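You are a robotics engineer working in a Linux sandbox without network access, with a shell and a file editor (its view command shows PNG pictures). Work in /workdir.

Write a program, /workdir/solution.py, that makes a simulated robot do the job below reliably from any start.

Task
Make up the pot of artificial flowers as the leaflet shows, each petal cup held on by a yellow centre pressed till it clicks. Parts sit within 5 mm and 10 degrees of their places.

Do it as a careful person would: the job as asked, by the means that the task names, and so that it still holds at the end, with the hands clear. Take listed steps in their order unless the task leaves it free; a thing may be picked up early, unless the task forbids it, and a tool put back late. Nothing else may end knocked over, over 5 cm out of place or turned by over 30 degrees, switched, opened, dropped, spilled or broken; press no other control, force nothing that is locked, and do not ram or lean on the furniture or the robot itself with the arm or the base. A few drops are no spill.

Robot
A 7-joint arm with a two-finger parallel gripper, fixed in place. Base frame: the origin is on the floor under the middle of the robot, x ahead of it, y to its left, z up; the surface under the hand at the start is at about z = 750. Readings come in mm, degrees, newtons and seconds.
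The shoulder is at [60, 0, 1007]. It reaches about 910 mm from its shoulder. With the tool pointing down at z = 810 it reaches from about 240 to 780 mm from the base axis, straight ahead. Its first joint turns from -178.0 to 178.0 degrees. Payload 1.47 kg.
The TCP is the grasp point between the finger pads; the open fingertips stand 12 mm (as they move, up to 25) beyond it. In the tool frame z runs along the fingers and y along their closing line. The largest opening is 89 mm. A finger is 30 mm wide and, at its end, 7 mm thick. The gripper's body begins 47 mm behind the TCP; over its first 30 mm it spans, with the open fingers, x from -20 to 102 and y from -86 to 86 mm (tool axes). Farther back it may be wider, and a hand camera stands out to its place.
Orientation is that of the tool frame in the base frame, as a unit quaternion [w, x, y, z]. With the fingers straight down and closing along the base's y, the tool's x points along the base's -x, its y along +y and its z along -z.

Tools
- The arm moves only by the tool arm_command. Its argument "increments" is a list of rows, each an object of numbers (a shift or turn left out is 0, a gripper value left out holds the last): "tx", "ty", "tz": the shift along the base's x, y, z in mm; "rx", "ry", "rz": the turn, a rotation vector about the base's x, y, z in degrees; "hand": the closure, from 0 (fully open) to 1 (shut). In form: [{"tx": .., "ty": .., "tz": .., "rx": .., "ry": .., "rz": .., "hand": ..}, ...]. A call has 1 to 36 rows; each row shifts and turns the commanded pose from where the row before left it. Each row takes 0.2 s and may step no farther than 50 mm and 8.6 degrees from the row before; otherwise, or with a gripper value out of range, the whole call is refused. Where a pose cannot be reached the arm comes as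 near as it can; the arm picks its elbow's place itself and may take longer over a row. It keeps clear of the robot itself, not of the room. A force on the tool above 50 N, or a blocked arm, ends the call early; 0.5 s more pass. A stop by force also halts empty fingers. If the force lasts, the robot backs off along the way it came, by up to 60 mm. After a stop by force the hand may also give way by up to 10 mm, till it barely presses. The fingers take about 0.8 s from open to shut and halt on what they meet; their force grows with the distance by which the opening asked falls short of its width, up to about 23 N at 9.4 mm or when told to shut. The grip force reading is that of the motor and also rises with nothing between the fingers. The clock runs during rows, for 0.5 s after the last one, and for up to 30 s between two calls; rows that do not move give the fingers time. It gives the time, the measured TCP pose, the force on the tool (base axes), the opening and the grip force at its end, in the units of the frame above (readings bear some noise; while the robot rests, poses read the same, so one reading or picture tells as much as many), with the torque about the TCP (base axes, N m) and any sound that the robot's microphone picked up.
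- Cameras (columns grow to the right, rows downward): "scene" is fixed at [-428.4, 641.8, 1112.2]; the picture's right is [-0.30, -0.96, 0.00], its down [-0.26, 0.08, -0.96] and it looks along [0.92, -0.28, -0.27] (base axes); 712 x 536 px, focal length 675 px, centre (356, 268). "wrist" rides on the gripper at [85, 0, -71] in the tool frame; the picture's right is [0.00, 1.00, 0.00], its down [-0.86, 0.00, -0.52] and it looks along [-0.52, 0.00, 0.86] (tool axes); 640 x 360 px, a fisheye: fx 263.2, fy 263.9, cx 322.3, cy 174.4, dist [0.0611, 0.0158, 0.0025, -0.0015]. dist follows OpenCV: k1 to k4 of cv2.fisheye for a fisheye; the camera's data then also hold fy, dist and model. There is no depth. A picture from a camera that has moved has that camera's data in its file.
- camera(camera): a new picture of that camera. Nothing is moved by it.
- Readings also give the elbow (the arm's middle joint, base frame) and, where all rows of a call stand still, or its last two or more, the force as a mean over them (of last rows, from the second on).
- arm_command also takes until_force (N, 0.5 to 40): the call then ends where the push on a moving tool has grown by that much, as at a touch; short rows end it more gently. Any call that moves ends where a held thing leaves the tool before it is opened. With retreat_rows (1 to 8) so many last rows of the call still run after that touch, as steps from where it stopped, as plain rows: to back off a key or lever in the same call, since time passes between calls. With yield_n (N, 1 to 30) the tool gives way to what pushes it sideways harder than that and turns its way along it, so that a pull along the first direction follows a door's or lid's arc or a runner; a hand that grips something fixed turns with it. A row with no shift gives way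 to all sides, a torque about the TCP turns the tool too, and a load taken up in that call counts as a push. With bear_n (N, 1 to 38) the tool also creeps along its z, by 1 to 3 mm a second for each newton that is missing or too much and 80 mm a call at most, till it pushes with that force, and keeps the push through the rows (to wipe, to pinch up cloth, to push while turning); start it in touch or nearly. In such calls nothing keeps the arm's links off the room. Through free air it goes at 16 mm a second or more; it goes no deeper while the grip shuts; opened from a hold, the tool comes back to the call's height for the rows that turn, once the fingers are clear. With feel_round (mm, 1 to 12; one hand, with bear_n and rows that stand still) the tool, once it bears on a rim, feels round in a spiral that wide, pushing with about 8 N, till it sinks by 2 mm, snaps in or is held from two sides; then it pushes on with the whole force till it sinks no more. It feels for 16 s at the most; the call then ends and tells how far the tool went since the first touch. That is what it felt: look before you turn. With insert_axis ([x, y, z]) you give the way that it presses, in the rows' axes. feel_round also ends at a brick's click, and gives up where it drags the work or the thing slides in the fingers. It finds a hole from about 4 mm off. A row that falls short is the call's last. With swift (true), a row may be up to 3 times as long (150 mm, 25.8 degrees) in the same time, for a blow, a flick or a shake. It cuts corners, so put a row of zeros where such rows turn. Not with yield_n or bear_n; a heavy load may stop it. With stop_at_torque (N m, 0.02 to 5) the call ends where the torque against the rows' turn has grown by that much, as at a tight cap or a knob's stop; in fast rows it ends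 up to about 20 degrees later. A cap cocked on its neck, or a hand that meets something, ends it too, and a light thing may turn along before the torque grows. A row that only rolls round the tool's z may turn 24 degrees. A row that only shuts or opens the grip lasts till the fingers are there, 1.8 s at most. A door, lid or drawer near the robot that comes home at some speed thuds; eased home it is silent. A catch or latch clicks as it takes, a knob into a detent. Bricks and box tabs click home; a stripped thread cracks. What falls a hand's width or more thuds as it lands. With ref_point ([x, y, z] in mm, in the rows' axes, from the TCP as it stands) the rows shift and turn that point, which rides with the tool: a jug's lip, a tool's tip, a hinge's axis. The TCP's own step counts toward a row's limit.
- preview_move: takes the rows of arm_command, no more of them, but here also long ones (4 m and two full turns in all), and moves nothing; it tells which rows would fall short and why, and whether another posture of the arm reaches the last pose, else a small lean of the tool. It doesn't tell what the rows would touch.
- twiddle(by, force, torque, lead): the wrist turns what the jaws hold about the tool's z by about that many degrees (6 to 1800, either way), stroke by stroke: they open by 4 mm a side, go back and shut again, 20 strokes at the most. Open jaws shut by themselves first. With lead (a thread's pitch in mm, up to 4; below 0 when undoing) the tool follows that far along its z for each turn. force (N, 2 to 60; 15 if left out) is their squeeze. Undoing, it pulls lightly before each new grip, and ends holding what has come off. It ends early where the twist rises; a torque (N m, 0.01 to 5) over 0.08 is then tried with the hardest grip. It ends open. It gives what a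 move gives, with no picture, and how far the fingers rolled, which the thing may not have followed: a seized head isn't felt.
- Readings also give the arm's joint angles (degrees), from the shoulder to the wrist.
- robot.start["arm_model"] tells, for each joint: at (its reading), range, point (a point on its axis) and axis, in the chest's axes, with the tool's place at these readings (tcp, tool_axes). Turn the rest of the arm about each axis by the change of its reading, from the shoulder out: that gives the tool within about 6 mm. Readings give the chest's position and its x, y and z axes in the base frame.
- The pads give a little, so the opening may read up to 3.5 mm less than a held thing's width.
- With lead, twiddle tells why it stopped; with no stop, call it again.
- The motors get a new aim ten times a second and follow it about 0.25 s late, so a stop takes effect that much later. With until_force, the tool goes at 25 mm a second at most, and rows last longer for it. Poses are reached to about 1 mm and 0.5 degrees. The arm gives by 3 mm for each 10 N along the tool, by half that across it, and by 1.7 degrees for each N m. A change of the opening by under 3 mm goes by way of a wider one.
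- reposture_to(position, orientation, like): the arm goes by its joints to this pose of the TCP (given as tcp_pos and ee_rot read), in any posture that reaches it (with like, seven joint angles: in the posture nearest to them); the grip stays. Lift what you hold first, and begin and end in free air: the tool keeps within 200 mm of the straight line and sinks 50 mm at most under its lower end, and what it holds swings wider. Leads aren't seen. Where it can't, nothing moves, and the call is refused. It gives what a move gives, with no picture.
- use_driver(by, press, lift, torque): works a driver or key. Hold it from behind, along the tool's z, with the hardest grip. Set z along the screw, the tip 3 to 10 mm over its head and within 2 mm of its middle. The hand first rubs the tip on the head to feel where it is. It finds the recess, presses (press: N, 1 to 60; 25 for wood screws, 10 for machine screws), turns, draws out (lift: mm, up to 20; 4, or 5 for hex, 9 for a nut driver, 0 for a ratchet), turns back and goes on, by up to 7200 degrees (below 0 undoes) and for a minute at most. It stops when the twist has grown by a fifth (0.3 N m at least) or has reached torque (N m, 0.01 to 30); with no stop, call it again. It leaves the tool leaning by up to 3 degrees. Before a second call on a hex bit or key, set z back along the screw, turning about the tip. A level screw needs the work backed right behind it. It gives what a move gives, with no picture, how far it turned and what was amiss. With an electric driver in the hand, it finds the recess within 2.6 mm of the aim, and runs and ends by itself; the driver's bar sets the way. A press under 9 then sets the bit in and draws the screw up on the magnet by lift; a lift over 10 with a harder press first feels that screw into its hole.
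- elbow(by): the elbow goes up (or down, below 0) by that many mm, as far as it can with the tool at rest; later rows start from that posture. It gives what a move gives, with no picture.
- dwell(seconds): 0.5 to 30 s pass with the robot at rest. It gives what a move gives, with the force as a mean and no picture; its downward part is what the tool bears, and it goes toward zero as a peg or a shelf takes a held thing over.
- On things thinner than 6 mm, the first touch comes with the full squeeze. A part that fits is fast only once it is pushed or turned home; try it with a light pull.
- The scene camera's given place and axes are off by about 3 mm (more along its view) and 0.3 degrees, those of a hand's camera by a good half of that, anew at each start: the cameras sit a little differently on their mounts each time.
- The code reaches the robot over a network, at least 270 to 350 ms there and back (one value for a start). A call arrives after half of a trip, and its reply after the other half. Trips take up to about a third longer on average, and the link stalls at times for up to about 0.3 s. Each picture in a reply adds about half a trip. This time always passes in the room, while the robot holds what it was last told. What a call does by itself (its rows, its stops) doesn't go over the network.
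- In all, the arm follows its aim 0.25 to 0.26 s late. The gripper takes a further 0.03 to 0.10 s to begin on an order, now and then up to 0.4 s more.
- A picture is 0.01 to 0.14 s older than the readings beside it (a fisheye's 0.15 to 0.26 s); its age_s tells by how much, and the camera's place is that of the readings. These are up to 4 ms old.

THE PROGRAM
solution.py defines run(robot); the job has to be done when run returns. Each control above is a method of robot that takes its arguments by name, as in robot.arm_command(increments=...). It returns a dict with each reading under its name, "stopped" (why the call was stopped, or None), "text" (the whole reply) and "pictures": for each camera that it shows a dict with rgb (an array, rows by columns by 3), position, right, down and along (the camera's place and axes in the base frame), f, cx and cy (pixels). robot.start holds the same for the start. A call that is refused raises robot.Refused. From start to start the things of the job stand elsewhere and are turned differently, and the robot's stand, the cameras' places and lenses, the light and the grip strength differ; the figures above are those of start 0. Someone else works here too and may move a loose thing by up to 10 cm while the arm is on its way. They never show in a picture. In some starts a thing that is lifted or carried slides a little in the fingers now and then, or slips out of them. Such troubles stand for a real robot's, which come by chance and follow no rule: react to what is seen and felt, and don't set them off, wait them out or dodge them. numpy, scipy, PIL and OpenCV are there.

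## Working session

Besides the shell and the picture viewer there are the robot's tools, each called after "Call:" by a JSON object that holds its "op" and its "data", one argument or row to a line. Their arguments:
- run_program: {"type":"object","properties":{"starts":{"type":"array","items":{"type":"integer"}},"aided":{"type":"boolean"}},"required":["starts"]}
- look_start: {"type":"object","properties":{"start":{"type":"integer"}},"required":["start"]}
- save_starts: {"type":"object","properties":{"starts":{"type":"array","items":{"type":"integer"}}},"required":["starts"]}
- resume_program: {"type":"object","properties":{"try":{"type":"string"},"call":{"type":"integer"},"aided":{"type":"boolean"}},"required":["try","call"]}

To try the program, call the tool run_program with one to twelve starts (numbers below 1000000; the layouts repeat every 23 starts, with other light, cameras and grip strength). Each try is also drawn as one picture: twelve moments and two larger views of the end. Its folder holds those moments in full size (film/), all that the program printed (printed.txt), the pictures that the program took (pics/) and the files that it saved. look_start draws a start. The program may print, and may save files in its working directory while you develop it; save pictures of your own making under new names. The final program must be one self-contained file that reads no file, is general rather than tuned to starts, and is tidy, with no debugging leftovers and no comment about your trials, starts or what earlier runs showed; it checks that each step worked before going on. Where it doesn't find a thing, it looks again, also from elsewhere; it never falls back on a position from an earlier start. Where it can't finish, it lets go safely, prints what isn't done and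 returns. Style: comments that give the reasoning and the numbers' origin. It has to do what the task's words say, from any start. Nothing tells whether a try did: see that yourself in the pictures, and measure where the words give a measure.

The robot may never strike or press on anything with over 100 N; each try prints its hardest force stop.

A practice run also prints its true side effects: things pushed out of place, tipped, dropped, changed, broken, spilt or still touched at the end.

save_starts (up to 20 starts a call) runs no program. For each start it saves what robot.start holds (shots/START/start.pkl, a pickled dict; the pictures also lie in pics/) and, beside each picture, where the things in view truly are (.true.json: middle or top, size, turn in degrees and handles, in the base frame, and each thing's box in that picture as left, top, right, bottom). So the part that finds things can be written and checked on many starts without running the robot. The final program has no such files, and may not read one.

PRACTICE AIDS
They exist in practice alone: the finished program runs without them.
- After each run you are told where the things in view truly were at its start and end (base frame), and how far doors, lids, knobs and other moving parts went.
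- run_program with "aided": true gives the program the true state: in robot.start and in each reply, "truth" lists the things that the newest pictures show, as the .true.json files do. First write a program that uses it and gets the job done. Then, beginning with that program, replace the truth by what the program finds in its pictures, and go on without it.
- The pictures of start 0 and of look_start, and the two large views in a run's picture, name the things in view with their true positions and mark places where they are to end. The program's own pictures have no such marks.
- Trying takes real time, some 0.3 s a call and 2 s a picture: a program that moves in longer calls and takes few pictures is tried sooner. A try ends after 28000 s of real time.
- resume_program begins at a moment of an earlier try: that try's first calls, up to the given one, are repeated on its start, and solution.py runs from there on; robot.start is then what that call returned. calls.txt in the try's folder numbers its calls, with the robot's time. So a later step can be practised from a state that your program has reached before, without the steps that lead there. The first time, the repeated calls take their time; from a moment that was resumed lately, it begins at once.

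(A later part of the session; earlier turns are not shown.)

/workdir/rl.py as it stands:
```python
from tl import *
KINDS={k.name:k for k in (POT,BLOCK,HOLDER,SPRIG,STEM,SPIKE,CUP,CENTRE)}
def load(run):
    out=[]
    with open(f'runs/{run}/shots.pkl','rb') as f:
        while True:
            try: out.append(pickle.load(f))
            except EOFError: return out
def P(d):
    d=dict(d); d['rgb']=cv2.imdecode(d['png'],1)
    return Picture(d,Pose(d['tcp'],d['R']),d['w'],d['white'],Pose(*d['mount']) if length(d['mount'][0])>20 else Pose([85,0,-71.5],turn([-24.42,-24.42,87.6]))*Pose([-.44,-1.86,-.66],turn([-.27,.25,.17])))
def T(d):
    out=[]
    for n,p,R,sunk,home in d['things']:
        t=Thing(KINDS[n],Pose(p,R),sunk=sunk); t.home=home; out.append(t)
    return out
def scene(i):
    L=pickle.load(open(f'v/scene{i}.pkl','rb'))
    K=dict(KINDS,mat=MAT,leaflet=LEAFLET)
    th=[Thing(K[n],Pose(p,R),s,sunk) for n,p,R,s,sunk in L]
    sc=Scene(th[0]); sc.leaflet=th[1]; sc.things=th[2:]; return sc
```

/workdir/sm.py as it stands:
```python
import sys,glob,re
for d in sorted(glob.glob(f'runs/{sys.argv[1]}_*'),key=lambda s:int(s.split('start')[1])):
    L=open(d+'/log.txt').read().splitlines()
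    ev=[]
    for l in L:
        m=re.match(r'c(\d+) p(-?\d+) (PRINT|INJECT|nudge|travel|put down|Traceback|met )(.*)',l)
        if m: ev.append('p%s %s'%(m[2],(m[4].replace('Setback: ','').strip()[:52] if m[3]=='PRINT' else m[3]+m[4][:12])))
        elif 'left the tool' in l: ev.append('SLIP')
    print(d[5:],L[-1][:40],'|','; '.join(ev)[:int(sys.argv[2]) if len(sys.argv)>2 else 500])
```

Call:
{"op": "run_program", "data": {
  "starts": [46,47,48,49,50,51,52,53,54,62,66,67]
}}

```text
start 46: the program ran to its end; ended at 1370 s after 625 calls; force stops 24, the hardest at 77 N; side effects: none; picture: runs/028_start46/film.png
truly, at the start (base frame, mm): square pot middle [413.0, 414.0, 791.0], turned -50.0 degrees; stem block middle [141.0, 590.0, 775.0], turned -91.0 degrees; flower stem middle [395.0, 579.0, 825.0], turned -45.0 degrees; petal cup middle [481.0, 322.0, 770.0], turned 14.0 degrees; flower stem middle [357.0, 618.0, 825.0], turned -45.0 degrees; petal cup middle [535.0, 223.0, 770.0], turned 122.0 degrees; flower stem middle [318.0, 658.0, 825.0], turned -45.0 degrees; petal cup middle [375.0, 267.0, 770.0], turned 100.0 degrees; flower stem middle [280.0, 697.0, 825.0], turned -45.0 degrees; petal cup middle [472.0, 162.0, 770.0], turned -99.0 degrees; leaf sprig middle [296.0, 510.0, 773.0], turned 169.0 degrees; leaf sprig middle [110.0, 517.0, 771.0], turned -25.0 degrees; leaf sprig middle [235.0, 362.0, 770.0], turned -82.0 degrees; leaf sprig middle [226.0, 593.0, 774.0], turned 7.0 degrees; bud spike middle [581.0, 369.0, 848.0], turned -45.0 degrees; flower centre middle [622.0, 280.0, 770.0], turned -121.0 degrees
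truly, at the end (base frame, mm): square pot middle [414.0, 414.0, 791.0], turned -51.0 degrees; stem block middle [413.0, 415.0, 819.0], turned -141.0 degrees; flower stem middle [437.0, 435.0, 870.0], turned 3.0 degrees; petal cup middle [446.0, 374.0, 927.0], turned 87.0 degrees; flower stem middle [393.0, 440.0, 870.0], turned 117.0 degrees; petal cup middle [381.0, 457.0, 927.0], turned -16.0 degrees; flower stem middle [388.0, 395.0, 870.0], turned 39.0 degrees; petal cup middle [372.0, 382.0, 927.0], turned 26.0 degrees; petal cup middle [453.0, 449.0, 927.0], turned 57.0 degrees; leaf sprig middle [453.0, 410.0, 855.0], turned -173.0 degrees; leaf sprig middle [373.0, 419.0, 855.0], turned 7.0 degrees; leaf sprig middle [418.0, 454.0, 855.0], turned 122.0 degrees; leaf sprig middle [409.0, 375.0, 855.0], turned 46.0 degrees; bud spike middle [410.0, 416.0, 896.0], turned -46.0 degrees; flower centre middle [380.0, 458.0, 933.0], turned -151.0 degrees; flower centre middle [447.0, 372.0, 933.0], turned -3.0 degrees
 in row 3: the force on the tool passed its limit at 63 N (the readings are from after the stop); the commanded pose is now the measured one.
Setback: the arm was stopped: stopped in row 3: the force on the tool passed its limit at 60 N (the readings are from after the stop); the commanded pose is now the measured one.
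Setback: the arm was stopped: stopped in row 3: the force on the tool passed its limit at 58 N (the readings are from after the stop); the commanded pose is now the measured one.
Setback: the arm was stopped: stopped in row 3: the force on the tool passed its limit at 62 N (the readings are from after the stop); the commanded pose is now the measured one.
Setback: the arm was stopped: stopped in row 3: the force on the tool passed its limit at 58 N (the readings are from after the stop); the commanded pose is now the measured one.
Setback: the arm was stopped: stopped in row 3: the force on the tool passed its limit at 66 N (the readings are from after the stop); the commanded pose is now the measured one.
Setback: the arm was stopped: stopped in row 3: the force on the tool passed its limit at 61 N (the readings are from after the stop); the commanded pose is now the measured one.
Setback: the arm was stopped: stopped in row 3: the force on the tool passed its limit at 60 N (the readings are from after the stop); the commanded pose is now the measured one.
Setback: the arm was stopped: stopped in row 3: the force on the tool passed its limit at 59 N (the readings are from after the stop); the commanded pose is now the measured one.
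Setback: the arm was stopped: stopped in row 3: the force on the tool passed its limit at 59 N (the readings are from after the stop); the commanded pose is now the measured one.
Setback: the arm was stopped: stopped in row 3: the force on the tool passed its limit at 54 N (the readings are from after the stop); the commanded pose is now the measured one.
Setback: the arm was stopped: stopped in row 3: the force on the tool passed its limit at 54 N (the readings are from after the stop); the commanded pose is now the measured one.
Setback: the arm was stopped: stopped in row 2: the force on the tool passed its limit at 51 N (the readings are from after the stop); the commanded pose is now the measured one.
Setback: the arm was stopped: stopped in row 2: the force on the tool passed its limit at 50 N (the readings are from after the stop); the commanded pose is now the measured one.
The pot of flowers is made up.

start 47: the program ran to its end; ended at 1263 s after 574 calls; force stops 0; side effects: none; picture: runs/028_start47/film.png
truly, at the start (base frame, mm): square pot middle [485.0, -19.0, 791.0], turned 118.0 degrees; stem block middle [331.0, -17.0, 775.0], turned -91.0 degrees; flower stem middle [543.0, 98.0, 825.0], turned -91.0 degrees; petal cup middle [416.0, -143.0, 770.0], turned -146.0 degrees; flower stem middle [544.0, 153.0, 825.0], turned -91.0 degrees; petal cup middle [444.0, -247.0, 770.0], turned 57.0 degrees; flower stem middle [545.0, 208.0, 825.0], turned -91.0 degrees; petal cup middle [272.0, -92.0, 770.0], turned 126.0 degrees; flower stem middle [546.0, 263.0, 825.0], turned -91.0 degrees; petal cup middle [325.0, -249.0, 770.0], turned 42.0 degrees; leaf sprig middle [286.0, 97.0, 770.0], turned 135.0 degrees; leaf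 sprig middle [518.0, 185.0, 789.0], turned 59.0 degrees; leaf sprig middle [398.0, 327.0, 768.0], turned -12.0 degrees; leaf sprig middle [258.0, 206.0, 768.0], turned 110.0 degrees; bud spike middle [522.0, -181.0, 848.0], turned -91.0 degrees; flower centre middle [518.0, -298.0, 770.0], turned -111.0 degrees
truly, at the end (base frame, mm): square pot middle [484.0, -19.0, 791.0], turned 118.0 degrees; stem block middle [483.0, -18.0, 819.0], turned -152.0 degrees; flower stem middle [455.0, -33.0, 870.0], turned -7.0 degrees; petal cup middle [437.0, -42.0, 927.0], turned -133.0 degrees; flower stem middle [511.0, -3.0, 870.0], turned 12.0 degrees; petal cup middle [530.0, 7.0, 927.0], turned -139.0 degrees; flower stem middle [468.0, 10.0, 870.0], turned -98.0 degrees; petal cup middle [509.0, -64.0, 927.0], turned 135.0 degrees; flower stem middle [499.0, -46.0, 870.0], turned -74.0 degrees; petal cup middle [458.0, 28.0, 927.0], turned 96.0 degrees; leaf sprig middle [522.0, -30.0, 855.0], turned 102.0 degrees; leaf sprig middle [471.0, -56.0, 855.0], turned -57.0 degrees; leaf sprig middle [495.0, 20.0, 856.0], turned -47.0 degrees; leaf sprig middle [445.0, -7.0, 855.0], turned 0.0 degrees; bud spike middle [483.0, -21.0, 896.0], turned -92.0 degrees; flower centre middle [531.0, 7.0, 933.0], turned -128.0 degrees
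Setback: it slipped out of the fingers.
The pot of flowers is made up.

start 48: the program ran to its end; ended at 1270 s after 565 calls; force stops 0; side effects: none; picture: runs/028_start48/film.png
truly, at the start (base frame, mm): square pot middle [502.0, -9.0, 791.0], turned -89.0 degrees; stem block middle [367.0, -11.0, 775.0], turned -89.0 degrees; flower stem middle [575.0, 112.0, 825.0], turned -89.0 degrees; petal cup middle [433.0, -125.0, 770.0], turned -89.0 degrees; flower stem middle [574.0, 167.0, 825.0], turned -89.0 degrees; petal cup middle [435.0, -210.0, 770.0], turned -89.0 degrees; flower stem middle [573.0, 222.0, 825.0], turned -89.0 degrees; petal cup middle [289.0, -82.0, 766.0], turned 14.0 degrees; flower stem middle [572.0, 277.0, 825.0], turned -89.0 degrees; petal cup middle [333.0, -177.0, 770.0], turned 153.0 degrees; leaf sprig middle [420.0, 78.0, 773.0], turned 52.0 degrees; leaf sprig middle [568.0, -55.0, 773.0], turned -26.0 degrees; leaf sprig middle [506.0, 322.0, 768.0], turned 140.0 degrees; leaf sprig middle [389.0, 234.0, 773.0], turned 53.0 degrees; bud spike middle [565.0, -168.0, 848.0], turned -89.0 degrees; flower centre middle [639.0, -274.0, 762.0], turned -8.0 degrees
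truly, at the end (base frame, mm): square pot middle [502.0, -9.0, 791.0], turned -89.0 degrees; stem block middle [502.0, -9.0, 819.0], turned -89.0 degrees; flower stem middle [502.0, 23.0, 870.0], turned -125.0 degrees; petal cup middle [449.0, -9.0, 927.0], turned -157.0 degrees; flower stem middle [534.0, -8.0, 870.0], turned 36.0 degrees; petal cup middle [555.0, -7.0, 927.0], turned 178.0 degrees; flower stem middle [470.0, -9.0, 870.0], turned -34.0 degrees; petal cup middle [504.0, -61.0, 927.0], turned -53.0 degrees; flower stem middle [503.0, -41.0, 870.0], turned -89.0 degrees; petal cup middle [503.0, 44.0, 927.0], turned 18.0 degrees; leaf sprig middle [531.0, -37.0, 855.0], turned 84.0 degrees; leaf sprig middle [530.0, 20.0, 855.0], turned 170.0 degrees; leaf sprig middle [474.0, -38.0, 855.0], turned -9.0 degrees; leaf sprig middle [474.0, 19.0, 855.0], turned -175.0 degrees; bud spike middle [500.0, -7.0, 896.0], turned 151.0 degrees; flower centre middle [556.0, -7.0, 933.0], turned 151.0 degrees
The pot of flowers is made up.

start 49: the program ran to its end; ended at 1145 s after 510 calls; force stops 0; side effects: none; picture: runs/028_start49/film.png
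truly, at the start (base frame, mm): square pot middle [541.0, 41.0, 791.0], turned -65.0 degrees; stem block middle [355.0, 16.0, 775.0], turned -118.0 degrees; flower stem middle [592.0, 151.0, 825.0], turned -89.0 degrees; petal cup middle [497.0, -66.0, 770.0], turned -82.0 degrees; flower stem middle [591.0, 206.0, 825.0], turned -89.0 degrees; petal cup middle [465.0, -186.0, 770.0], turned -107.0 degrees; flower stem middle [591.0, 261.0, 825.0], turned -89.0 degrees; petal cup middle [340.0, -91.0, 770.0], turned -113.0 degrees; flower stem middle [590.0, 316.0, 825.0], turned -89.0 degrees; petal cup middle [340.0, -188.0, 770.0], turned -55.0 degrees; leaf sprig middle [465.0, 335.0, 772.0], turned 90.0 degrees; leaf sprig middle [301.0, 300.0, 767.0], turned -167.0 degrees; leaf sprig middle [403.0, 81.0, 773.0], turned -25.0 degrees; leaf sprig middle [550.0, 338.0, 777.0], turned 110.0 degrees; bud spike middle [580.0, -129.0, 848.0], turned -89.0 degrees; flower centre middle [709.0, -224.0, 762.0], turned 131.0 degrees
truly, at the end (base frame, mm): square pot middle [541.0, 41.0, 791.0], turned -65.0 degrees; stem block middle [541.0, 42.0, 819.0], turned -65.0 degrees; flower stem middle [512.0, 29.0, 870.0], turned -10.0 degrees; petal cup middle [563.0, -5.0, 927.0], turned 6.0 degrees; flower stem middle [570.0, 55.0, 870.0], turned 38.0 degrees; petal cup middle [589.0, 64.0, 927.0], turned -114.0 degrees; flower stem middle [528.0, 71.0, 870.0], turned -100.0 degrees; petal cup middle [493.0, 21.0, 927.0], turned 33.0 degrees; flower stem middle [554.0, 13.0, 870.0], turned 80.0 degrees; petal cup middle [520.0, 90.0, 927.0], turned -6.0 degrees; leaf sprig middle [527.0, 5.0, 855.0], turned -50.0 degrees; leaf sprig middle [503.0, 56.0, 855.0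], turned -100.0 degrees; leaf sprig middle [555.0, 80.0, 855.0], turned 122.0 degrees; leaf sprig middle [579.0, 28.0, 855.0], turned 99.0 degrees; bud spike middle [542.0, 40.0, 896.0], turned -90.0 degrees; flower centre middle [564.0, -7.0, 933.0], turned -124.0 degrees
The pot of flowers is made up.

start 50: the program ran to its end; ended at 1205 s after 529 calls; force stops 0; side effects: none; picture: runs/028_start50/film.png
truly, at the start (base frame, mm): square pot middle [440.0, 406.0, 791.0], turned 75.0 degrees; stem block middle [313.0, 307.0, 775.0], turned 40.0 degrees; flower stem middle [434.0, 528.0, 825.0], turned -44.0 degrees; petal cup middle [496.0, 289.0, 770.0], turned -140.0 degrees; flower stem middle [394.0, 566.0, 825.0], turned -46.0 degrees; petal cup middle [566.0, 203.0, 770.0], turned -44.0 degrees; flower stem middle [354.0, 604.0, 825.0], turned -44.0 degrees; petal cup middle [445.0, 182.0, 770.0], turned -6.0 degrees; flower stem middle [314.0, 642.0, 825.0], turned -44.0 degrees; petal cup middle [507.0, 141.0, 770.0], turned -44.0 degrees; leaf sprig middle [188.0, 524.0, 774.0], turned 23.0 degrees; leaf sprig middle [489.0, 566.0, 768.0], turned -170.0 degrees; leaf sprig middle [375.0, 519.0, 773.0], turned -130.0 degrees; leaf sprig middle [167.0, 534.0, 768.0], turned -138.0 degrees; bud spike middle [626.0, 324.0, 848.0], turned -44.0 degrees; flower centre middle [791.0, 323.0, 762.0], turned 77.0 degrees
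truly, at the end (base frame, mm): square pot middle [440.0, 406.0, 791.0], turned 75.0 degrees; stem block middle [440.0, 406.0, 819.0], turned 75.0 degrees; flower stem middle [409.0, 414.0, 870.0], turned 178.0 degrees; petal cup middle [491.0, 394.0, 927.0], turned -52.0 degrees; flower stem middle [448.0, 437.0, 870.0], turned 109.0 degrees; petal cup middle [389.0, 419.0, 927.0], turned -2.0 degrees; flower stem middle [432.0, 375.0, 870.0], turned 64.0 degrees; petal cup middle [452.0, 457.0, 927.0], turned 68.0 degrees; flower stem middle [471.0, 398.0, 870.0], turned -27.0 degrees; petal cup middle [428.0, 354.0, 927.0], turned 86.0 degrees; leaf sprig middle [405.0, 386.0, 855.0], turned -89.0 degrees; leaf sprig middle [474.0, 426.0, 855.0], turned 69.0 degrees; leaf sprig middle [460.0, 372.0, 856.0], turned 170.0 degrees; leaf sprig middle [419.0, 440.0, 855.0], turned -116.0 degrees; bud spike middle [438.0, 404.0, 896.0], turned -29.0 degrees; flower centre middle [492.0, 394.0, 933.0], turned -152.0 degrees
Setback: the leaf sprig is not where it was taken to be.
The pot of flowers is made up.

start 51: the program ran to its end; ended at 1280 s after 566 calls; force stops 0; side effects: none; picture: runs/028_start51/film.png
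truly, at the start (base frame, mm): square pot middle [441.0, 422.0, 791.0], turned -45.0 degrees; stem block middle [323.0, 345.0, 775.0], turned 162.0 degrees; flower stem middle [410.0, 560.0, 825.0], turned -45.0 degrees; petal cup middle [503.0, 326.0, 770.0], turned -30.0 degrees; flower stem middle [371.0, 600.0, 825.0], turned -45.0 degrees; petal cup middle [549.0, 263.0, 770.0], turned 70.0 degrees; flower stem middle [333.0, 639.0, 825.0], turned -45.0 degrees; petal cup middle [396.0, 269.0, 770.0], turned 132.0 degrees; flower stem middle [294.0, 678.0, 825.0], turned -45.0 degrees; petal cup middle [448.0, 135.0, 770.0], turned -138.0 degrees; leaf sprig middle [94.0, 507.0, 771.0], turned -12.0 degrees; leaf sprig middle [511.0, 555.0, 768.0], turned -12.0 degrees; leaf sprig middle [275.0, 439.0, 792.0], turned 114.0 degrees; leaf sprig middle [235.0, 592.0, 773.0], turned -57.0 degrees; bud spike middle [597.0, 351.0, 848.0], turned -45.0 degrees; flower centre middle [742.0, 346.0, 762.0], turned -68.0 degrees
truly, at the end (base frame, mm): square pot middle [441.0, 423.0, 791.0], turned -45.0 degrees; stem block middle [440.0, 423.0, 819.0], turned 135.0 degrees; flower stem middle [462.0, 446.0, 870.0], turned 33.0 degrees; petal cup middle [478.0, 387.0, 927.0], turned 38.0 degrees; flower stem middle [417.0, 445.0, 870.0], turned 123.0 degrees; petal cup middle [402.0, 459.0, 927.0], turned -58.0 degrees; flower stem middle [418.0, 400.0, 870.0], turned -1.0 degrees; petal cup middle [404.0, 385.0, 927.0], turned 62.0 degrees; flower stem middle [463.0, 401.0, 870.0], turned 134.0 degrees; petal cup middle [477.0, 461.0, 927.0], turned -129.0 degrees; leaf sprig middle [400.0, 423.0, 855.0], turned -61.0 degrees; leaf sprig middle [440.0, 383.0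, 856.0], turned 144.0 degrees; leaf sprig middle [480.0, 423.0, 855.0], turned 120.0 degrees; leaf sprig middle [440.0, 463.0, 855.0], turned -139.0 degrees; bud spike middle [438.0, 423.0, 896.0], turned -45.0 degrees; flower centre middle [479.0, 386.0, 933.0], turned 56.0 degrees
Setback: it slipped out of the fingers.
The pot of flowers is made up.

start 52: the program ran to its end; ended at 1742 s after 720 calls; force stops 0; side effects: none; picture: runs/028_start52/film.png
truly, at the start (base frame, mm): square pot middle [402.0, 388.0, 791.0], turned -45.0 degrees; stem block middle [264.0, 312.0, 775.0], turned -166.0 degrees; flower stem middle [370.0, 526.0, 825.0], turned -45.0 degrees; petal cup middle [446.0, 272.0, 770.0], turned 97.0 degrees; flower stem middle [331.0, 565.0, 825.0], turned -45.0 degrees; petal cup middle [510.0, 181.0, 770.0], turned 162.0 degrees; flower stem middle [293.0, 604.0, 825.0], turned -45.0 degrees; petal cup middle [309.0, 174.0, 764.0], turned 49.0 degrees; flower stem middle [254.0, 643.0, 825.0], turned -45.0 degrees; petal cup middle [426.0, 91.0, 770.0], turned 158.0 degrees; leaf sprig middle [535.0, 446.0, 768.0], turned 101.0 degrees; leaf sprig middle [77.0, 436.0, 770.0], turned -140.0 degrees; leaf sprig middle [264.0, 382.0, 773.0], turned -55.0 degrees; leaf sprig middle [162.0, 601.0, 770.0], turned -67.0 degrees; bud spike middle [558.0, 318.0, 848.0], turned -45.0 degrees; flower centre middle [682.0, 194.0, 756.0], turned -135.0 degrees
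truly, at the end (base frame, mm): square pot middle [402.0, 388.0, 791.0], turned -45.0 degrees; stem block middle [403.0, 388.0, 819.0], turned -135.0 degrees; flower stem middle [381.0, 411.0, 870.0], turned 147.0 degrees; petal cup middle [365.0, 352.0, 927.0], turned -84.0 degrees; flower stem middle [426.0, 366.0, 870.0], turned 123.0 degrees; petal cup middle [367.0, 426.0, 927.0], turned 28.0 degrees; flower stem middle [380.0, 366.0, 870.0], turned 0.0 degrees; petal cup middle [441.0, 352.0, 927.0], turned -15.0 degrees; flower stem middle [425.0, 410.0, 870.0], turned -8.0 degrees; petal cup middle [439.0, 425.0, 927.0], turned -162.0 degrees; leaf sprig middle [443.0, 388.0, 855.0], turned 131.0 degrees; leaf sprig middle [363.0, 388.0, 855.0], turned -60.0 degrees; leaf sprig middle [402.0, 348.0, 855.0], turned -77.0 degrees; leaf sprig middle [403.0, 428.0, 855.0], turned -128.0 degrees; bud spike middle [401.0, 390.0, 896.0], turned -45.0 degrees; flower centre middle [442.0, 351.0, 933.0], turned -20.0 degrees
Setback: it slipped out of the fingers.
Setback: it slipped out of the fingers.
Setback: it slipped out of the fingers.
Setback: it slipped out of the fingers.
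Setback: a finger met something on its way to the flower centre.
The pot of flowers is made up.

start 53: the program ran to its end; ended at 1279 s after 558 calls; force stops 0; side effects: none; picture: runs/028_start53/film.png
truly, at the start (base frame, mm): square pot middle [508.0, 107.0, 791.0], turned -90.0 degrees; stem block middle [336.0, 138.0, 775.0], turned 46.0 degrees; flower stem middle [584.0, 227.0, 825.0], turned -90.0 degrees; petal cup middle [478.0, 1.0, 770.0], turned -2.0 degrees; flower stem middle [584.0, 282.0, 825.0], turned -90.0 degrees; petal cup middle [475.0, -83.0, 770.0], turned 158.0 degrees; flower stem middle [584.0, 337.0, 825.0], turned -90.0 degrees; petal cup middle [396.0, 30.0, 770.0], turned -108.0 degrees; flower stem middle [584.0, 392.0, 825.0], turned -90.0 degrees; petal cup middle [337.0, -120.0, 770.0], turned -47.0 degrees; leaf sprig middle [666.0, -36.0, 768.0], turned 102.0 degrees; leaf sprig middle [520.0, 445.0, 768.0], turned 148.0 degrees; leaf sprig middle [447.0, 307.0, 773.0], turned -8.0 degrees; leaf sprig middle [369.0, 279.0, 776.0], turned -165.0 degrees; bud spike middle [568.0, -53.0, 848.0], turned -90.0 degrees; flower centre middle [593.0, -142.0, 770.0], turned 75.0 degrees
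truly, at the end (base frame, mm): square pot middle [509.0, 107.0, 791.0], turned -90.0 degrees; stem block middle [509.0, 107.0, 819.0], turned 0.0 degrees; flower stem middle [541.0, 106.0, 870.0], turned -35.0 degrees; petal cup middle [509.0, 54.0, 927.0], turned 165.0 degrees; flower stem middle [477.0, 107.0, 870.0], turned -35.0 degrees; petal cup middle [562.0, 105.0, 927.0], turned 48.0 degrees; flower stem middle [510.0, 138.0, 870.0], turned 55.0 degrees; petal cup middle [457.0, 107.0, 927.0], turned 152.0 degrees; flower stem middle [509.0, 75.0, 870.0], turned 32.0 degrees; petal cup middle [510.0, 159.0, 927.0], turned 167.0 degrees; leaf sprig middle [538.0, 78.0, 855.0], turned 82.0 degrees; leaf sprig middle [482.0, 135.0, 855.0], turned -175.0 degrees; leaf sprig middle [537.0, 135.0, 856.0], turned -85.0 degrees; leaf sprig middle [482.0, 78.0, 856.0], turned 92.0 degrees; bud spike middle [511.0, 107.0, 896.0], turned -90.0 degrees; flower centre middle [509.0, 52.0, 933.0], turned -65.0 degrees
The pot of flowers is made up.

start 54: the program ran to its end; ended at 1453 s after 609 calls; force stops 0; side effects: none; picture: runs/028_start54/film.png
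truly, at the start (base frame, mm): square pot middle [313.0, 433.0, 791.0], turned 139.0 degrees; stem block middle [212.0, 369.0, 775.0], turned -16.0 degrees; flower stem middle [292.0, 586.0, 825.0], turned -43.0 degrees; petal cup middle [363.0, 320.0, 770.0], turned -43.0 degrees; flower stem middle [252.0, 624.0, 825.0], turned -43.0 degrees; petal cup middle [425.0, 261.0, 770.0], turned -43.0 degrees; flower stem middle [213.0, 662.0, 825.0], turned -43.0 degrees; petal cup middle [269.0, 306.0, 770.0], turned 110.0 degrees; flower stem middle [173.0, 700.0, 825.0], turned -43.0 degrees; petal cup middle [322.0, 231.0, 770.0], turned 133.0 degrees; leaf sprig middle [91.0, 567.0, 773.0], turned 75.0 degrees; leaf sprig middle [393.0, 563.0, 768.0], turned 170.0 degrees; leaf sprig middle [197.0, 578.0, 773.0], turned 139.0 degrees; leaf sprig middle [28.0, 522.0, 773.0], turned -165.0 degrees; bud spike middle [485.0, 383.0, 848.0], turned -43.0 degrees; flower centre middle [607.0, 342.0, 770.0], turned -151.0 degrees
truly, at the end (base frame, mm): square pot middle [313.0, 433.0, 791.0], turned 139.0 degrees; stem block middle [313.0, 433.0, 819.0], turned -41.0 degrees; flower stem middle [334.0, 457.0, 870.0], turned 13.0 degrees; petal cup middle [352.0, 398.0, 927.0], turned -87.0 degrees; flower stem middle [289.0, 454.0, 870.0], turned 127.0 degrees; petal cup middle [347.0, 473.0, 927.0], turned -129.0 degrees; flower stem middle [292.0, 409.0, 870.0], turned 8.0 degrees; petal cup middle [280.0, 392.0, 927.0], turned 149.0 degrees; flower stem middle [337.0, 412.0, 870.0], turned 105.0 degrees; petal cup middle [273.0, 467.0, 927.0], turned -29.0 degrees; leaf sprig middle [273.0, 430.0, 855.0], turned -46.0 degrees; leaf sprig middle [316.0, 393.0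, 855.0], turned -33.0 degrees; leaf sprig middle [353.0, 436.0, 855.0], turned 145.0 degrees; leaf sprig middle [309.0, 473.0, 855.0], turned -166.0 degrees; bud spike middle [311.0, 431.0, 896.0], turned -46.0 degrees; flower centre middle [272.0, 468.0, 933.0], turned 45.0 degrees
The pot of flowers is made up.

start 62: the program ran to its end; ended at 1109 s after 486 calls; force stops 0; side effects: none; picture: runs/028_start62/film.png
truly, at the start (base frame, mm): square pot middle [394.0, 462.0, 791.0], turned 150.0 degrees; stem block middle [349.0, 334.0, 775.0], turned -52.0 degrees; flower stem middle [398.0, 578.0, 825.0], turned -44.0 degrees; petal cup middle [495.0, 322.0, 770.0], turned 176.0 degrees; flower stem middle [359.0, 616.0, 825.0], turned -44.0 degrees; petal cup middle [527.0, 251.0, 770.0], turned -44.0 degrees; flower stem middle [319.0, 654.0, 825.0], turned -44.0 degrees; petal cup middle [421.0, 267.0, 770.0], turned 136.0 degrees; flower stem middle [280.0, 693.0, 825.0], turned -44.0 degrees; petal cup middle [394.0, 169.0, 763.0], turned 75.0 degrees; leaf sprig middle [168.0, 635.0, 768.0], turned 180.0 degrees; leaf sprig middle [484.0, 502.0, 773.0], turned 43.0 degrees; leaf sprig middle [246.0, 328.0, 768.0], turned -1.0 degrees; leaf sprig middle [159.0, 525.0, 773.0], turned 144.0 degrees; bud spike middle [588.0, 371.0, 848.0], turned -44.0 degrees; flower centre middle [720.0, 219.0, 762.0], turned -148.0 degrees
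truly, at the end (base frame, mm): square pot middle [394.0, 462.0, 791.0], turned 150.0 degrees; stem block middle [393.0, 462.0, 819.0], turned -31.0 degrees; flower stem middle [410.0, 489.0, 870.0], turned 65.0 degrees; petal cup middle [348.0, 489.0, 927.0], turned 34.0 degrees; flower stem middle [366.0, 479.0, 870.0], turned -43.0 degrees; petal cup middle [365.0, 418.0, 927.0], turned 81.0 degrees; flower stem middle [376.0, 435.0, 870.0], turned 62.0 degrees; petal cup middle [421.0, 507.0, 927.0], turned 18.0 degrees; flower stem middle [420.0, 446.0, 870.0], turned -88.0 degrees; petal cup middle [438.0, 435.0, 927.0], turned 109.0 degrees; leaf sprig middle [432.0, 472.0, 855.0], turned 146.0 degrees; leaf sprig middle [354.0, 452.0, 855.0], turned -37.0 degrees; leaf sprig middle [403.0, 423.0, 855.0], turned 66.0 degrees; leaf sprig middle [382.0, 501.0, 855.0], turned -136.0 degrees; bud spike middle [393.0, 460.0, 896.0], turned -47.0 degrees; flower centre middle [421.0, 508.0, 933.0], turned 9.0 degrees
The pot of flowers is made up.

start 66: the program ran to its end; ended at 1225 s after 576 calls; force stops 0; side effects: none; picture: runs/028_start66/film.png
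truly, at the start (base frame, mm): square pot middle [328.0, 459.0, 791.0], turned -45.0 degrees; stem block middle [215.0, 394.0, 775.0], turned 56.0 degrees; flower stem middle [297.0, 597.0, 825.0], turned -45.0 degrees; petal cup middle [355.0, 355.0, 770.0], turned -113.0 degrees; flower stem middle [258.0, 636.0, 825.0], turned -45.0 degrees; petal cup middle [419.0, 268.0, 770.0], turned -45.0 degrees; flower stem middle [219.0, 675.0, 825.0], turned -43.0 degrees; petal cup middle [284.0, 252.0, 770.0], turned -73.0 degrees; flower stem middle [181.0, 714.0, 825.0], turned -45.0 degrees; petal cup middle [359.0, 208.0, 770.0], turned -45.0 degrees; leaf sprig middle [488.0, 475.0, 772.0], turned 60.0 degrees; leaf sprig middle [178.0, 655.0, 773.0], turned 31.0 degrees; leaf sprig middle [46.0, 561.0, 773.0], turned -123.0 degrees; leaf sprig middle [64.0, 601.0, 771.0], turned 53.0 degrees; bud spike middle [483.0, 387.0, 848.0], turned -45.0 degrees; flower centre middle [610.0, 390.0, 762.0], turned 21.0 degrees
truly, at the end (base frame, mm): square pot middle [328.0, 459.0, 791.0], turned -45.0 degrees; stem block middle [328.0, 458.0, 819.0], turned 45.0 degrees; flower stem middle [351.0, 481.0, 870.0], turned 167.0 degrees; petal cup middle [366.0, 422.0, 927.0], turned -145.0 degrees; flower stem middle [307.0, 481.0, 870.0], turned 123.0 degrees; petal cup middle [293.0, 497.0, 927.0], turned 153.0 degrees; flower stem middle [306.0, 436.0, 870.0], turned 5.0 degrees; petal cup middle [292.0, 421.0, 927.0], turned 6.0 degrees; flower stem middle [351.0, 436.0, 870.0], turned 133.0 degrees; petal cup middle [365.0, 496.0, 927.0], turned -46.0 degrees; leaf sprig middle [288.0, 459.0, 855.0], turned -80.0 degrees; leaf sprig middle [368.0, 458.0, 856.0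], turned -48.0 degrees; leaf sprig middle [329.0, 498.0, 855.0], turned 141.0 degrees; leaf sprig middle [328.0, 418.0, 855.0], turned 52.0 degrees; bud spike middle [327.0, 458.0, 896.0], turned -165.0 degrees; flower centre middle [291.0, 419.0, 933.0], turned -76.0 degrees
Setback: it slipped out of the fingers.
The pot of flowers is made up.

start 67: the program ran to its end; ended at 1232 s after 514 calls; force stops 0; side effects: none; picture: runs/028_start67/film.png
truly, at the start (base frame, mm): square pot middle [585.0, -33.0, 791.0], turned -53.0 degrees; stem block middle [392.0, -91.0, 775.0], turned -136.0 degrees; flower stem middle [584.0, 60.0, 825.0], turned -90.0 degrees; petal cup middle [479.0, -174.0, 770.0], turned 147.0 degrees; flower stem middle [584.0, 115.0, 825.0], turned -90.0 degrees; petal cup middle [439.0, -260.0, 770.0], turned -90.0 degrees; flower stem middle [584.0, 170.0, 825.0], turned -90.0 degrees; petal cup middle [377.0, -187.0, 770.0], turned 113.0 degrees; flower stem middle [584.0, 225.0, 825.0], turned -90.0 degrees; petal cup middle [354.0, -260.0, 770.0], turned -90.0 degrees; leaf sprig middle [362.0, 285.0, 768.0], turned -151.0 degrees; leaf sprig middle [316.0, 15.0, 770.0], turned 47.0 degrees; leaf sprig middle [636.0, -142.0, 768.0], turned -58.0 degrees; leaf sprig middle [493.0, 40.0, 792.0], turned -22.0 degrees; bud spike middle [569.0, -220.0, 848.0], turned -90.0 degrees; flower centre middle [662.0, -360.0, 762.0], turned 23.0 degrees
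truly, at the end (base frame, mm): square pot middle [585.0, -33.0, 791.0], turned -53.0 degrees; stem block middle [585.0, -34.0, 819.0], turned -143.0 degrees; flower stem middle [605.0, -59.0, 870.0], turned -88.0 degrees; petal cup middle [626.0, -1.0, 927.0], turned -53.0 degrees; flower stem middle [566.0, -8.0, 870.0], turned -88.0 degrees; petal cup middle [618.0, -75.0, 927.0], turned 160.0 degrees; flower stem middle [610.0, -14.0, 870.0], turned 40.0 degrees; petal cup middle [544.0, -66.0, 927.0], turned -91.0 degrees; flower stem middle [560.0, -53.0, 870.0], turned 3.0 degrees; petal cup middle [553.0, 8.0, 927.0], turned -24.0 degrees; leaf sprig middle [591.0, 6.0, 855.0], turned 142.0 degrees; leaf sprig middle [546.0, -28.0, 855.0], turned -55.0 degrees; leaf sprig middle [580.0, -73.0, 856.0], turned 133.0 degrees; leaf sprig middle [625.0, -39.0, 856.0], turned -150.0 degrees; bud spike middle [586.0, -32.0, 896.0], turned 150.0 degrees; flower centre middle [542.0, -67.0, 933.0], turned -174.0 degrees
The pot of flowers is made up.
```

```bash
cd /workdir && python sm.py 028 420 | cut -c1-520; grep -n "stopped\|>>" runs/028_start46/log.txt | head -12 | cut -c1-260
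```

```text
028_start46 c625 p158 END cpu 137 real 2569 | p75 the flower stem does not show in the fingers.; p75 the arm was stopped: stopped in row 26: the force on; p75 the arm was stopped: stopped in row 3: the force on ; p75 the arm was stopped: stopped in row 3: the force on ; p75 the arm was stopped: stopped in row 3: the force on ; p75 the arm was stopped: stopped in row 3: the force on ; p75 the arm was stopped: stopped in row 3: the force on ; p75 the arm was stopp
028_start47 c574 p150 END cpu 58 real 2188 | SLIP; p25 it slipped out of the fingers.; p45 put down leaf sprig ; p54 put down leaf sprig ; p150 The pot of flowers is made up.
028_start48 c565 p145 END cpu 67 real 2144 | p46 put down leaf sprig ; p103 put down petal cup [; p145 The pot of flowers is made up.
028_start49 c510 p140 END cpu 50 real 1944 | p44 put down leaf sprig ; p140 The pot of flowers is made up.
028_start50 c529 p150 END cpu 63 real 2054 | p29 the leaf sprig is not where it was taken to be.; p45 put down leaf sprig ; p54 put down leaf sprig ; p150 The pot of flowers is made up.
028_start51 c566 p159 END cpu 80 real 2181 | SLIP; p17 it slipped out of the fingers.; p42 put down leaf sprig ; p51 put down leaf sprig ; p159 The pot of flowers is made up.
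028_start52 c720 p192 END cpu 142 real 2863 | p44 put down leaf sprig ; SLIP; p104 it slipped out of the fingers.; p110 put down petal cup [; p142 put down flower cent; p147 it slipped out of the fingers.; SLIP; p154 it slipped out of the fingers.; p160 put down flower cent; p163 put down flower cent; SLIP; p167 it slipped out of the fingers.; p173 met (20 35 -11.5; p173 a finger met something on its way to the flower cent; p176 put down flower cent; p179 put do
028_start53 c558 p147 END cpu 71 real 2198 | p30 put down leaf sprig ; p39 put down leaf sprig ; p48 put down leaf sprig ; p105 put down petal cup [; p147 The pot of flowers is made up.
028_start54 c609 p154 END cpu 171 real 2433 | p38 put down leaf sprig ; p46 nudge 6.22 [8.8 3; p50 nudge 7.46 [8.6 -; p53 put down leaf sprig ; p124 travel: reposture ; p141 put down flower cent; p141 travel: reposture ; p154 The pot of flowers is made up.
028_start62 c486 p142 END cpu 57 real 2013 | p46 put down leaf sprig ; p142 The pot of flowers is made up.
028_start66 c576 p148 END cpu 66 real 2128 | SLIP; p38 it slipped out of the fingers.; p52 put down leaf sprig ; p148 The pot of flowers is made up.
028_start67 c514 p143 END cpu 69 real 2057 | p36 put down leaf sprig ; p45 put down leaf sprig ; p143 The pot of flowers is made up.
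2:c31 p11    >> (out of reach, approached as far as the arm can: row 1)
31:c100 p31    >> (out of reach, approached as far as the arm can: row 1)
72:c220 p61    >> (out of reach, approached as far as the arm can: row 1)
93:c275 p75    >> (stops so far: 1, the hardest at 70 N stopped in row 26: the force on the tool passed its limit at 70 N (the readings are from after the stop); the commanded pose is now the measured one)
94:c275 p75 PRINT Setback: the arm was stopped: stopped in row 26: the force on the tool passed its limit at 70 N (the readings are from after the stop); the commanded pose is now the measured one.
95:c276 p75    >> (stops so far: 2, the hardest at 70 N stopped in row 3: the force on the tool passed its limit at 66 N (the readings are from after the stop); the commanded pose is now the measured one)
96:c276 p75 PRINT Setback: the arm was stopped: stopped in row 3: the force on the tool passed its limit at 66 N (the readings are from after the stop); the commanded pose is now the measured one.
97:c277 p75    >> (stops so far: 3, the hardest at 77 N stopped in row 3: the force on the tool passed its limit at 77 N (the readings are from after the stop); the commanded pose is now the measured one)
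98:c277 p75 PRINT Setback: the arm was stopped: stopped in row 3: the force on the tool passed its limit at 77 N (the readings are from after the stop); the commanded pose is now the measured one.
99:c278 p75    >> (stops so far: 4, the hardest at 77 N stopped in row 3: the force on the tool passed its limit at 60 N (the readings are from after the stop); the commanded pose is now the measured one)
100:c278 p75 PRINT Setback: the arm was stopped: stopped in row 3: the force on the tool passed its limit at 60 N (the readings are from after the stop); the commanded pose is now the measured one.
101:c279 p75    >> (stops so far: 5, the hardest at 77 N stopped in row 3: the force on the tool passed its limit at 54 N (the readings are from after the stop); the commanded pose is now the measured one)
```

```bash
cd /workdir && cat lg.sh; W=230 ./lg.sh 028_start46 "force on the tool" 14 12
```

```text
#!/bin/bash
# lg.sh RUN pattern before after [nth]
f=runs/$1/log.txt
n=$(grep -n -- "$2" $f | sed -n "${5:-1}p" | cut -d: -f1)
sed -n "$((n-$3>0?n-$3:1)),$((n+$4))p" $f | grep -v "elbow\|out of reach" | sed 's/the force on the tool changed by as much as was asked; the commanded pose now lies on the row.s line, as far along as the tool got//' | cut -c1-${W:-175}
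c240 p67 track <holes [413.1 413.9 819.0] t0.0 b40 s0.75> [0.3 1.3 0.0] -0.56 0.72 3
c241 p67 push flower stem foot [0.3 2.1 47.9] force [-0.0 -0.7 -0.6] True ()
c244 p68 held <stem [333.0 361.6 914.6] t15.2 b-140 s0.65> foot [0.9 0.3 0.6] turn 0.18 (0.65 0.68) shows 0.76
c246 p69 track <holes [416.2 408.6 819.0] t0.0 b41 s0.11> [3.4 -4.0 0.0] -0.07 -0.15 3
c248 p70 track <holes [411.4 413.2 819.0] t0.0 b40 s1.00> [-1.3 0.5 0.0] -0.35 0.96 3
c251 p71 track <holes [410.0 415.8 819.0] t0.0 b40 s0.11> [-2.8 3.2 0.0] -0.90 -0.01 3
c254 p71 push flower stem foot [0.3 -1.0 30.6] force [-0.8 0.6 0.6] True ()
c257 p72 track <holes [413.2 413.8 819.0] t0.0 b39 s0.69> [0.5 1.1 0.0] -1.37 0.62 3
c261 p72 push flower stem foot [2.7 1.1 -4.7] force [-0.3 0.0 -0.5] False ()
c265 p73 track <holes [412.6 413.5 819.0] t0.0 b39 s0.75> [-0.2 0.8 0.0] -1.39 0.71 3
c269 p73 push flower stem foot [-2.6 2.2 -4.8] force [-1.0 0.1 -0.3] False ()
c272 p74 held <stem [322.5 366.6 909.0] t13.7 b-98 s0.15> foot [-18.4 6.2 5.7] turn 10.12 (0.08 0.15) shows 0.15
c274 p75 held <stem [245.3 319.5 910.0] t17.9 b-82 s0.14> foot [-30.1 5.4 8.5] turn 15.92 (0.06 0.14) shows 0.13
c274 p75 PRINT Setback: the flower stem does not show in the fingers.
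c275 p75    >> (stops so far: 1, the hardest at 70 N stopped in row 26: the force on the tool passed its limit at 70 N (the readings are from after the stop); the commanded pose is now the measured one)
c275 p75 PRINT Setback: the arm was stopped: stopped in row 26: the force on the tool passed its limit at 70 N (the readings are from after the stop); the commanded pose is now the measured one.
c276 p75    >> (stops so far: 2, the hardest at 70 N stopped in row 3: the force on the tool passed its limit at 66 N (the readings are from after the stop); the commanded pose is now the measured one)
c276 p75 PRINT Setback: the arm was stopped: stopped in row 3: the force on the tool passed its limit at 66 N (the readings are from after the stop); the commanded pose is now the measured one.
c277 p75    >> (stops so far: 3, the hardest at 77 N stopped in row 3: the force on the tool passed its limit at 77 N (the readings are from after the stop); the commanded pose is now the measured one)
c277 p75 PRINT Setback: the arm was stopped: stopped in row 3: the force on the tool passed its limit at 77 N (the readings are from after the stop); the commanded pose is now the measured one.
c278 p75    >> (stops so far: 4, the hardest at 77 N stopped in row 3: the force on the tool passed its limit at 60 N (the readings are from after the stop); the commanded pose is now the measured one)
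c278 p75 PRINT Setback: the arm was stopped: stopped in row 3: the force on the tool passed its limit at 60 N (the readings are from after the stop); the commanded pose is now the measured one.
c279 p75    >> (stops so far: 5, the hardest at 77 N stopped in row 3: the force on the tool passed its limit at 54 N (the readings are from after the stop); the commanded pose is now the measured one)
c279 p75 PRINT Setback: the arm was stopped: stopped in row 3: the force on the tool passed its limit at 54 N (the readings are from after the stop); the commanded pose is now the measured one.
c280 p75    >> (stops so far: 6, the hardest at 77 N stopped in row 3: the force on the tool passed its limit at 58 N (the readings are from after the stop); the commanded pose is now the measured one)
c280 p75 PRINT Setback: the arm was stopped: stopped in row 3: the force on the tool passed its limit at 58 N (the readings are from after the stop); the commanded pose is now the measured one.
c281 p75    >> (stops so far: 7, the hardest at 77 N stopped in row 3: the force on the tool passed its limit at 56 N (the readings are from after the stop); the commanded pose is now the measured one)
```

```bash
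cd /workdir && sed -n 70,82p runs/028_start46/log.txt | cut -c1-200; echo ...; sed -n 135,175p runs/028_start46/log.txt | grep -v "stops so far" | cut -c1-170; cat t_show.py; sed -n 272,282p runs/028_start46/calls.txt | cut -c1-250; python t_show.py 028_start46 66 67 68 69 71 72 73 74 75
```

```text
c219 p61 check <stem [392.2 436.8 868.5] t18.4 b130 s0.95> [0.7 -0.6 0.3]
c219 p61 == flower stem (-1 0)
c220 p61    >> (out of reach, approached as far as the arm can: row 1)
c224 p63 inspect <stem [279.4 697.4 824.0] t1.0 b-66 s0.73> moved [-0.3 0.6 -0.8] scores (0.77 0.64)
c224 p63 fetch <stem [279.4 697.4 824.0] t1.0 b-66 s0.73> cost 0.95 0.50 (0.38 0.36)
c227 p64 pregrasp <stem [279.4 697.4 824.0] t1.0 b-66 s0.73> scores (0.77 0.64 0.64)
c230 p64 grasp (110 15 0 12 14) width 14.10 force [0.1 -0.3 -0.5] err [0.1 0.1 -0.1]
c234 p65 held <stem [256.8 697.2 871.7] t2.6 b-159 s0.21> foot [3.1 -5.4 -0.5] turn 2.71 (0.21 0.21) shows 0.10
c237 p66 held <stem [193.4 638.3 875.9] t17.8 b145 s0.65> foot [31.2 -8.2 -14.2] turn 18.34 (0.43 0.65) shows 0.77
c240 p67 track <holes [413.1 413.9 819.0] t0.0 b40 s0.75> [0.3 1.3 0.0] -0.56 0.72 3
c241 p67 push flower stem foot [0.3 2.1 47.9] force [-0.0 -0.7 -0.6] True ()
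c244 p68 held <stem [333.0 361.6 914.6] t15.2 b-140 s0.65> foot [0.9 0.3 0.6] turn 0.18 (0.65 0.68) shows 0.76
c246 p69 track <holes [416.2 408.6 819.0] t0.0 b41 s0.11> [3.4 -4.0 0.0] -0.07 -0.15 3
...
c296 p75 PRINT Setback: the arm was stopped: stopped in row 3: the force on the tool passed its limit at 54 N (the readings are from after the stop); the commanded pose i
c297 p75 PRINT Setback: the arm was stopped: stopped in row 2: the force on the tool passed its limit at 51 N (the readings are from after the stop); the commanded pose i
c298 p75 travel: reposture True [82.2 481.0 840.3] [61.6 481.5 854.8] (51.50 6.90 44.70 137.10 -66.30 33.30 113.00)
c299 p75 PRINT Setback: the arm was stopped: stopped in row 2: the force on the tool passed its limit at 50 N (the readings are from after the stop); the commanded pose i
c301 p75 put down flower stem [162.2 554.1 759.5] 66.00 at [0.1 -0.1 22.7] True
c308 p77 inspect <stem [120.6 511.3 761.1] t90.0 b-142 s0.79> moved [-3.7 -4.8 -43.1] scores (0.80 0.77)
c312 p79 inspect <stem [121.1 511.4 760.6] t89.8 b-141 s0.82> moved [0.5 0.1 -0.4] scores (0.80 0.83)
c312 p79 == petal cup (1 0)
c316 p81 inspect <cup [472.6 161.9 770.0] t0.0 b166 s0.54> moved [0.6 0.1 0.0] scores (0.51 0.53)
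c316 p81 fetch <cup [472.6 161.9 770.0] t0.0 b166 s0.54> cost 3.39 3.21 (0.21 0.21 0.21 2.92)
c320 p82 pregrasp <cup [472.6 161.9 770.0] t0.0 b166 s0.54> scores (0.51 0.53 0.58)
c324 p82 grasp (17 -10 0 10 14) width 48.60 force [0.1 0.7 -0.2] err [-0.1 0.1 0.4]
c326 p83 held <cup [473.0 162.1 795.1] t0.3 b-6 s0.51> foot [-0.2 -0.2 -0.2] turn 0.33 (0.51 0.49) shows 0.51
c332 p86 held <cup [464.1 455.3 968.8] t19.0 b40 s0.44> foot [-0.7 0.5 -0.8] turn 0.20 (0.44 0.43) shows 0.44
c332 p86 stem <stem [438.7 433.2 868.9] t19.8 b36 s0.79> tip moved [3.2 -1.2 0.2] (0.91 0.98 0.32)
from rl import *
import sys
run=sys.argv[1]; D=load(run); ims=[]
box=None
for a in sys.argv[2:]:
    if a.startswith('b'): box=list(map(int,a[1:].split(','))); continue
    n=int(a.rstrip('d')); d=D[n]; p=P(d)
    th=T(D[min(n+1,len(D)-1)]) if a.endswith('d') else []
    x0,y0,x1,y1,s=box or (0,0,640,360,1)
    im=draw(p,[t for t in T(d)] if a.endswith('d') else [],s)[y0*s:y1*s,x0*s:x1*s]
    ims.append(label(np.ascontiguousarray(im),n))
sheet(ims,max(1,min(len(ims),1500//ims[0].shape[1])))
272 578.3 s camera
273 580.4 s arm_command
274 580.7 s camera
275 590.0 s arm_command
276 594.5 s arm_command
277 599.0 s arm_command
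278 603.5 s arm_command
279 608.2 s arm_command
280 612.8 s arm_command
281 617.8 s arm_command
282 622.5 s arm_command
```

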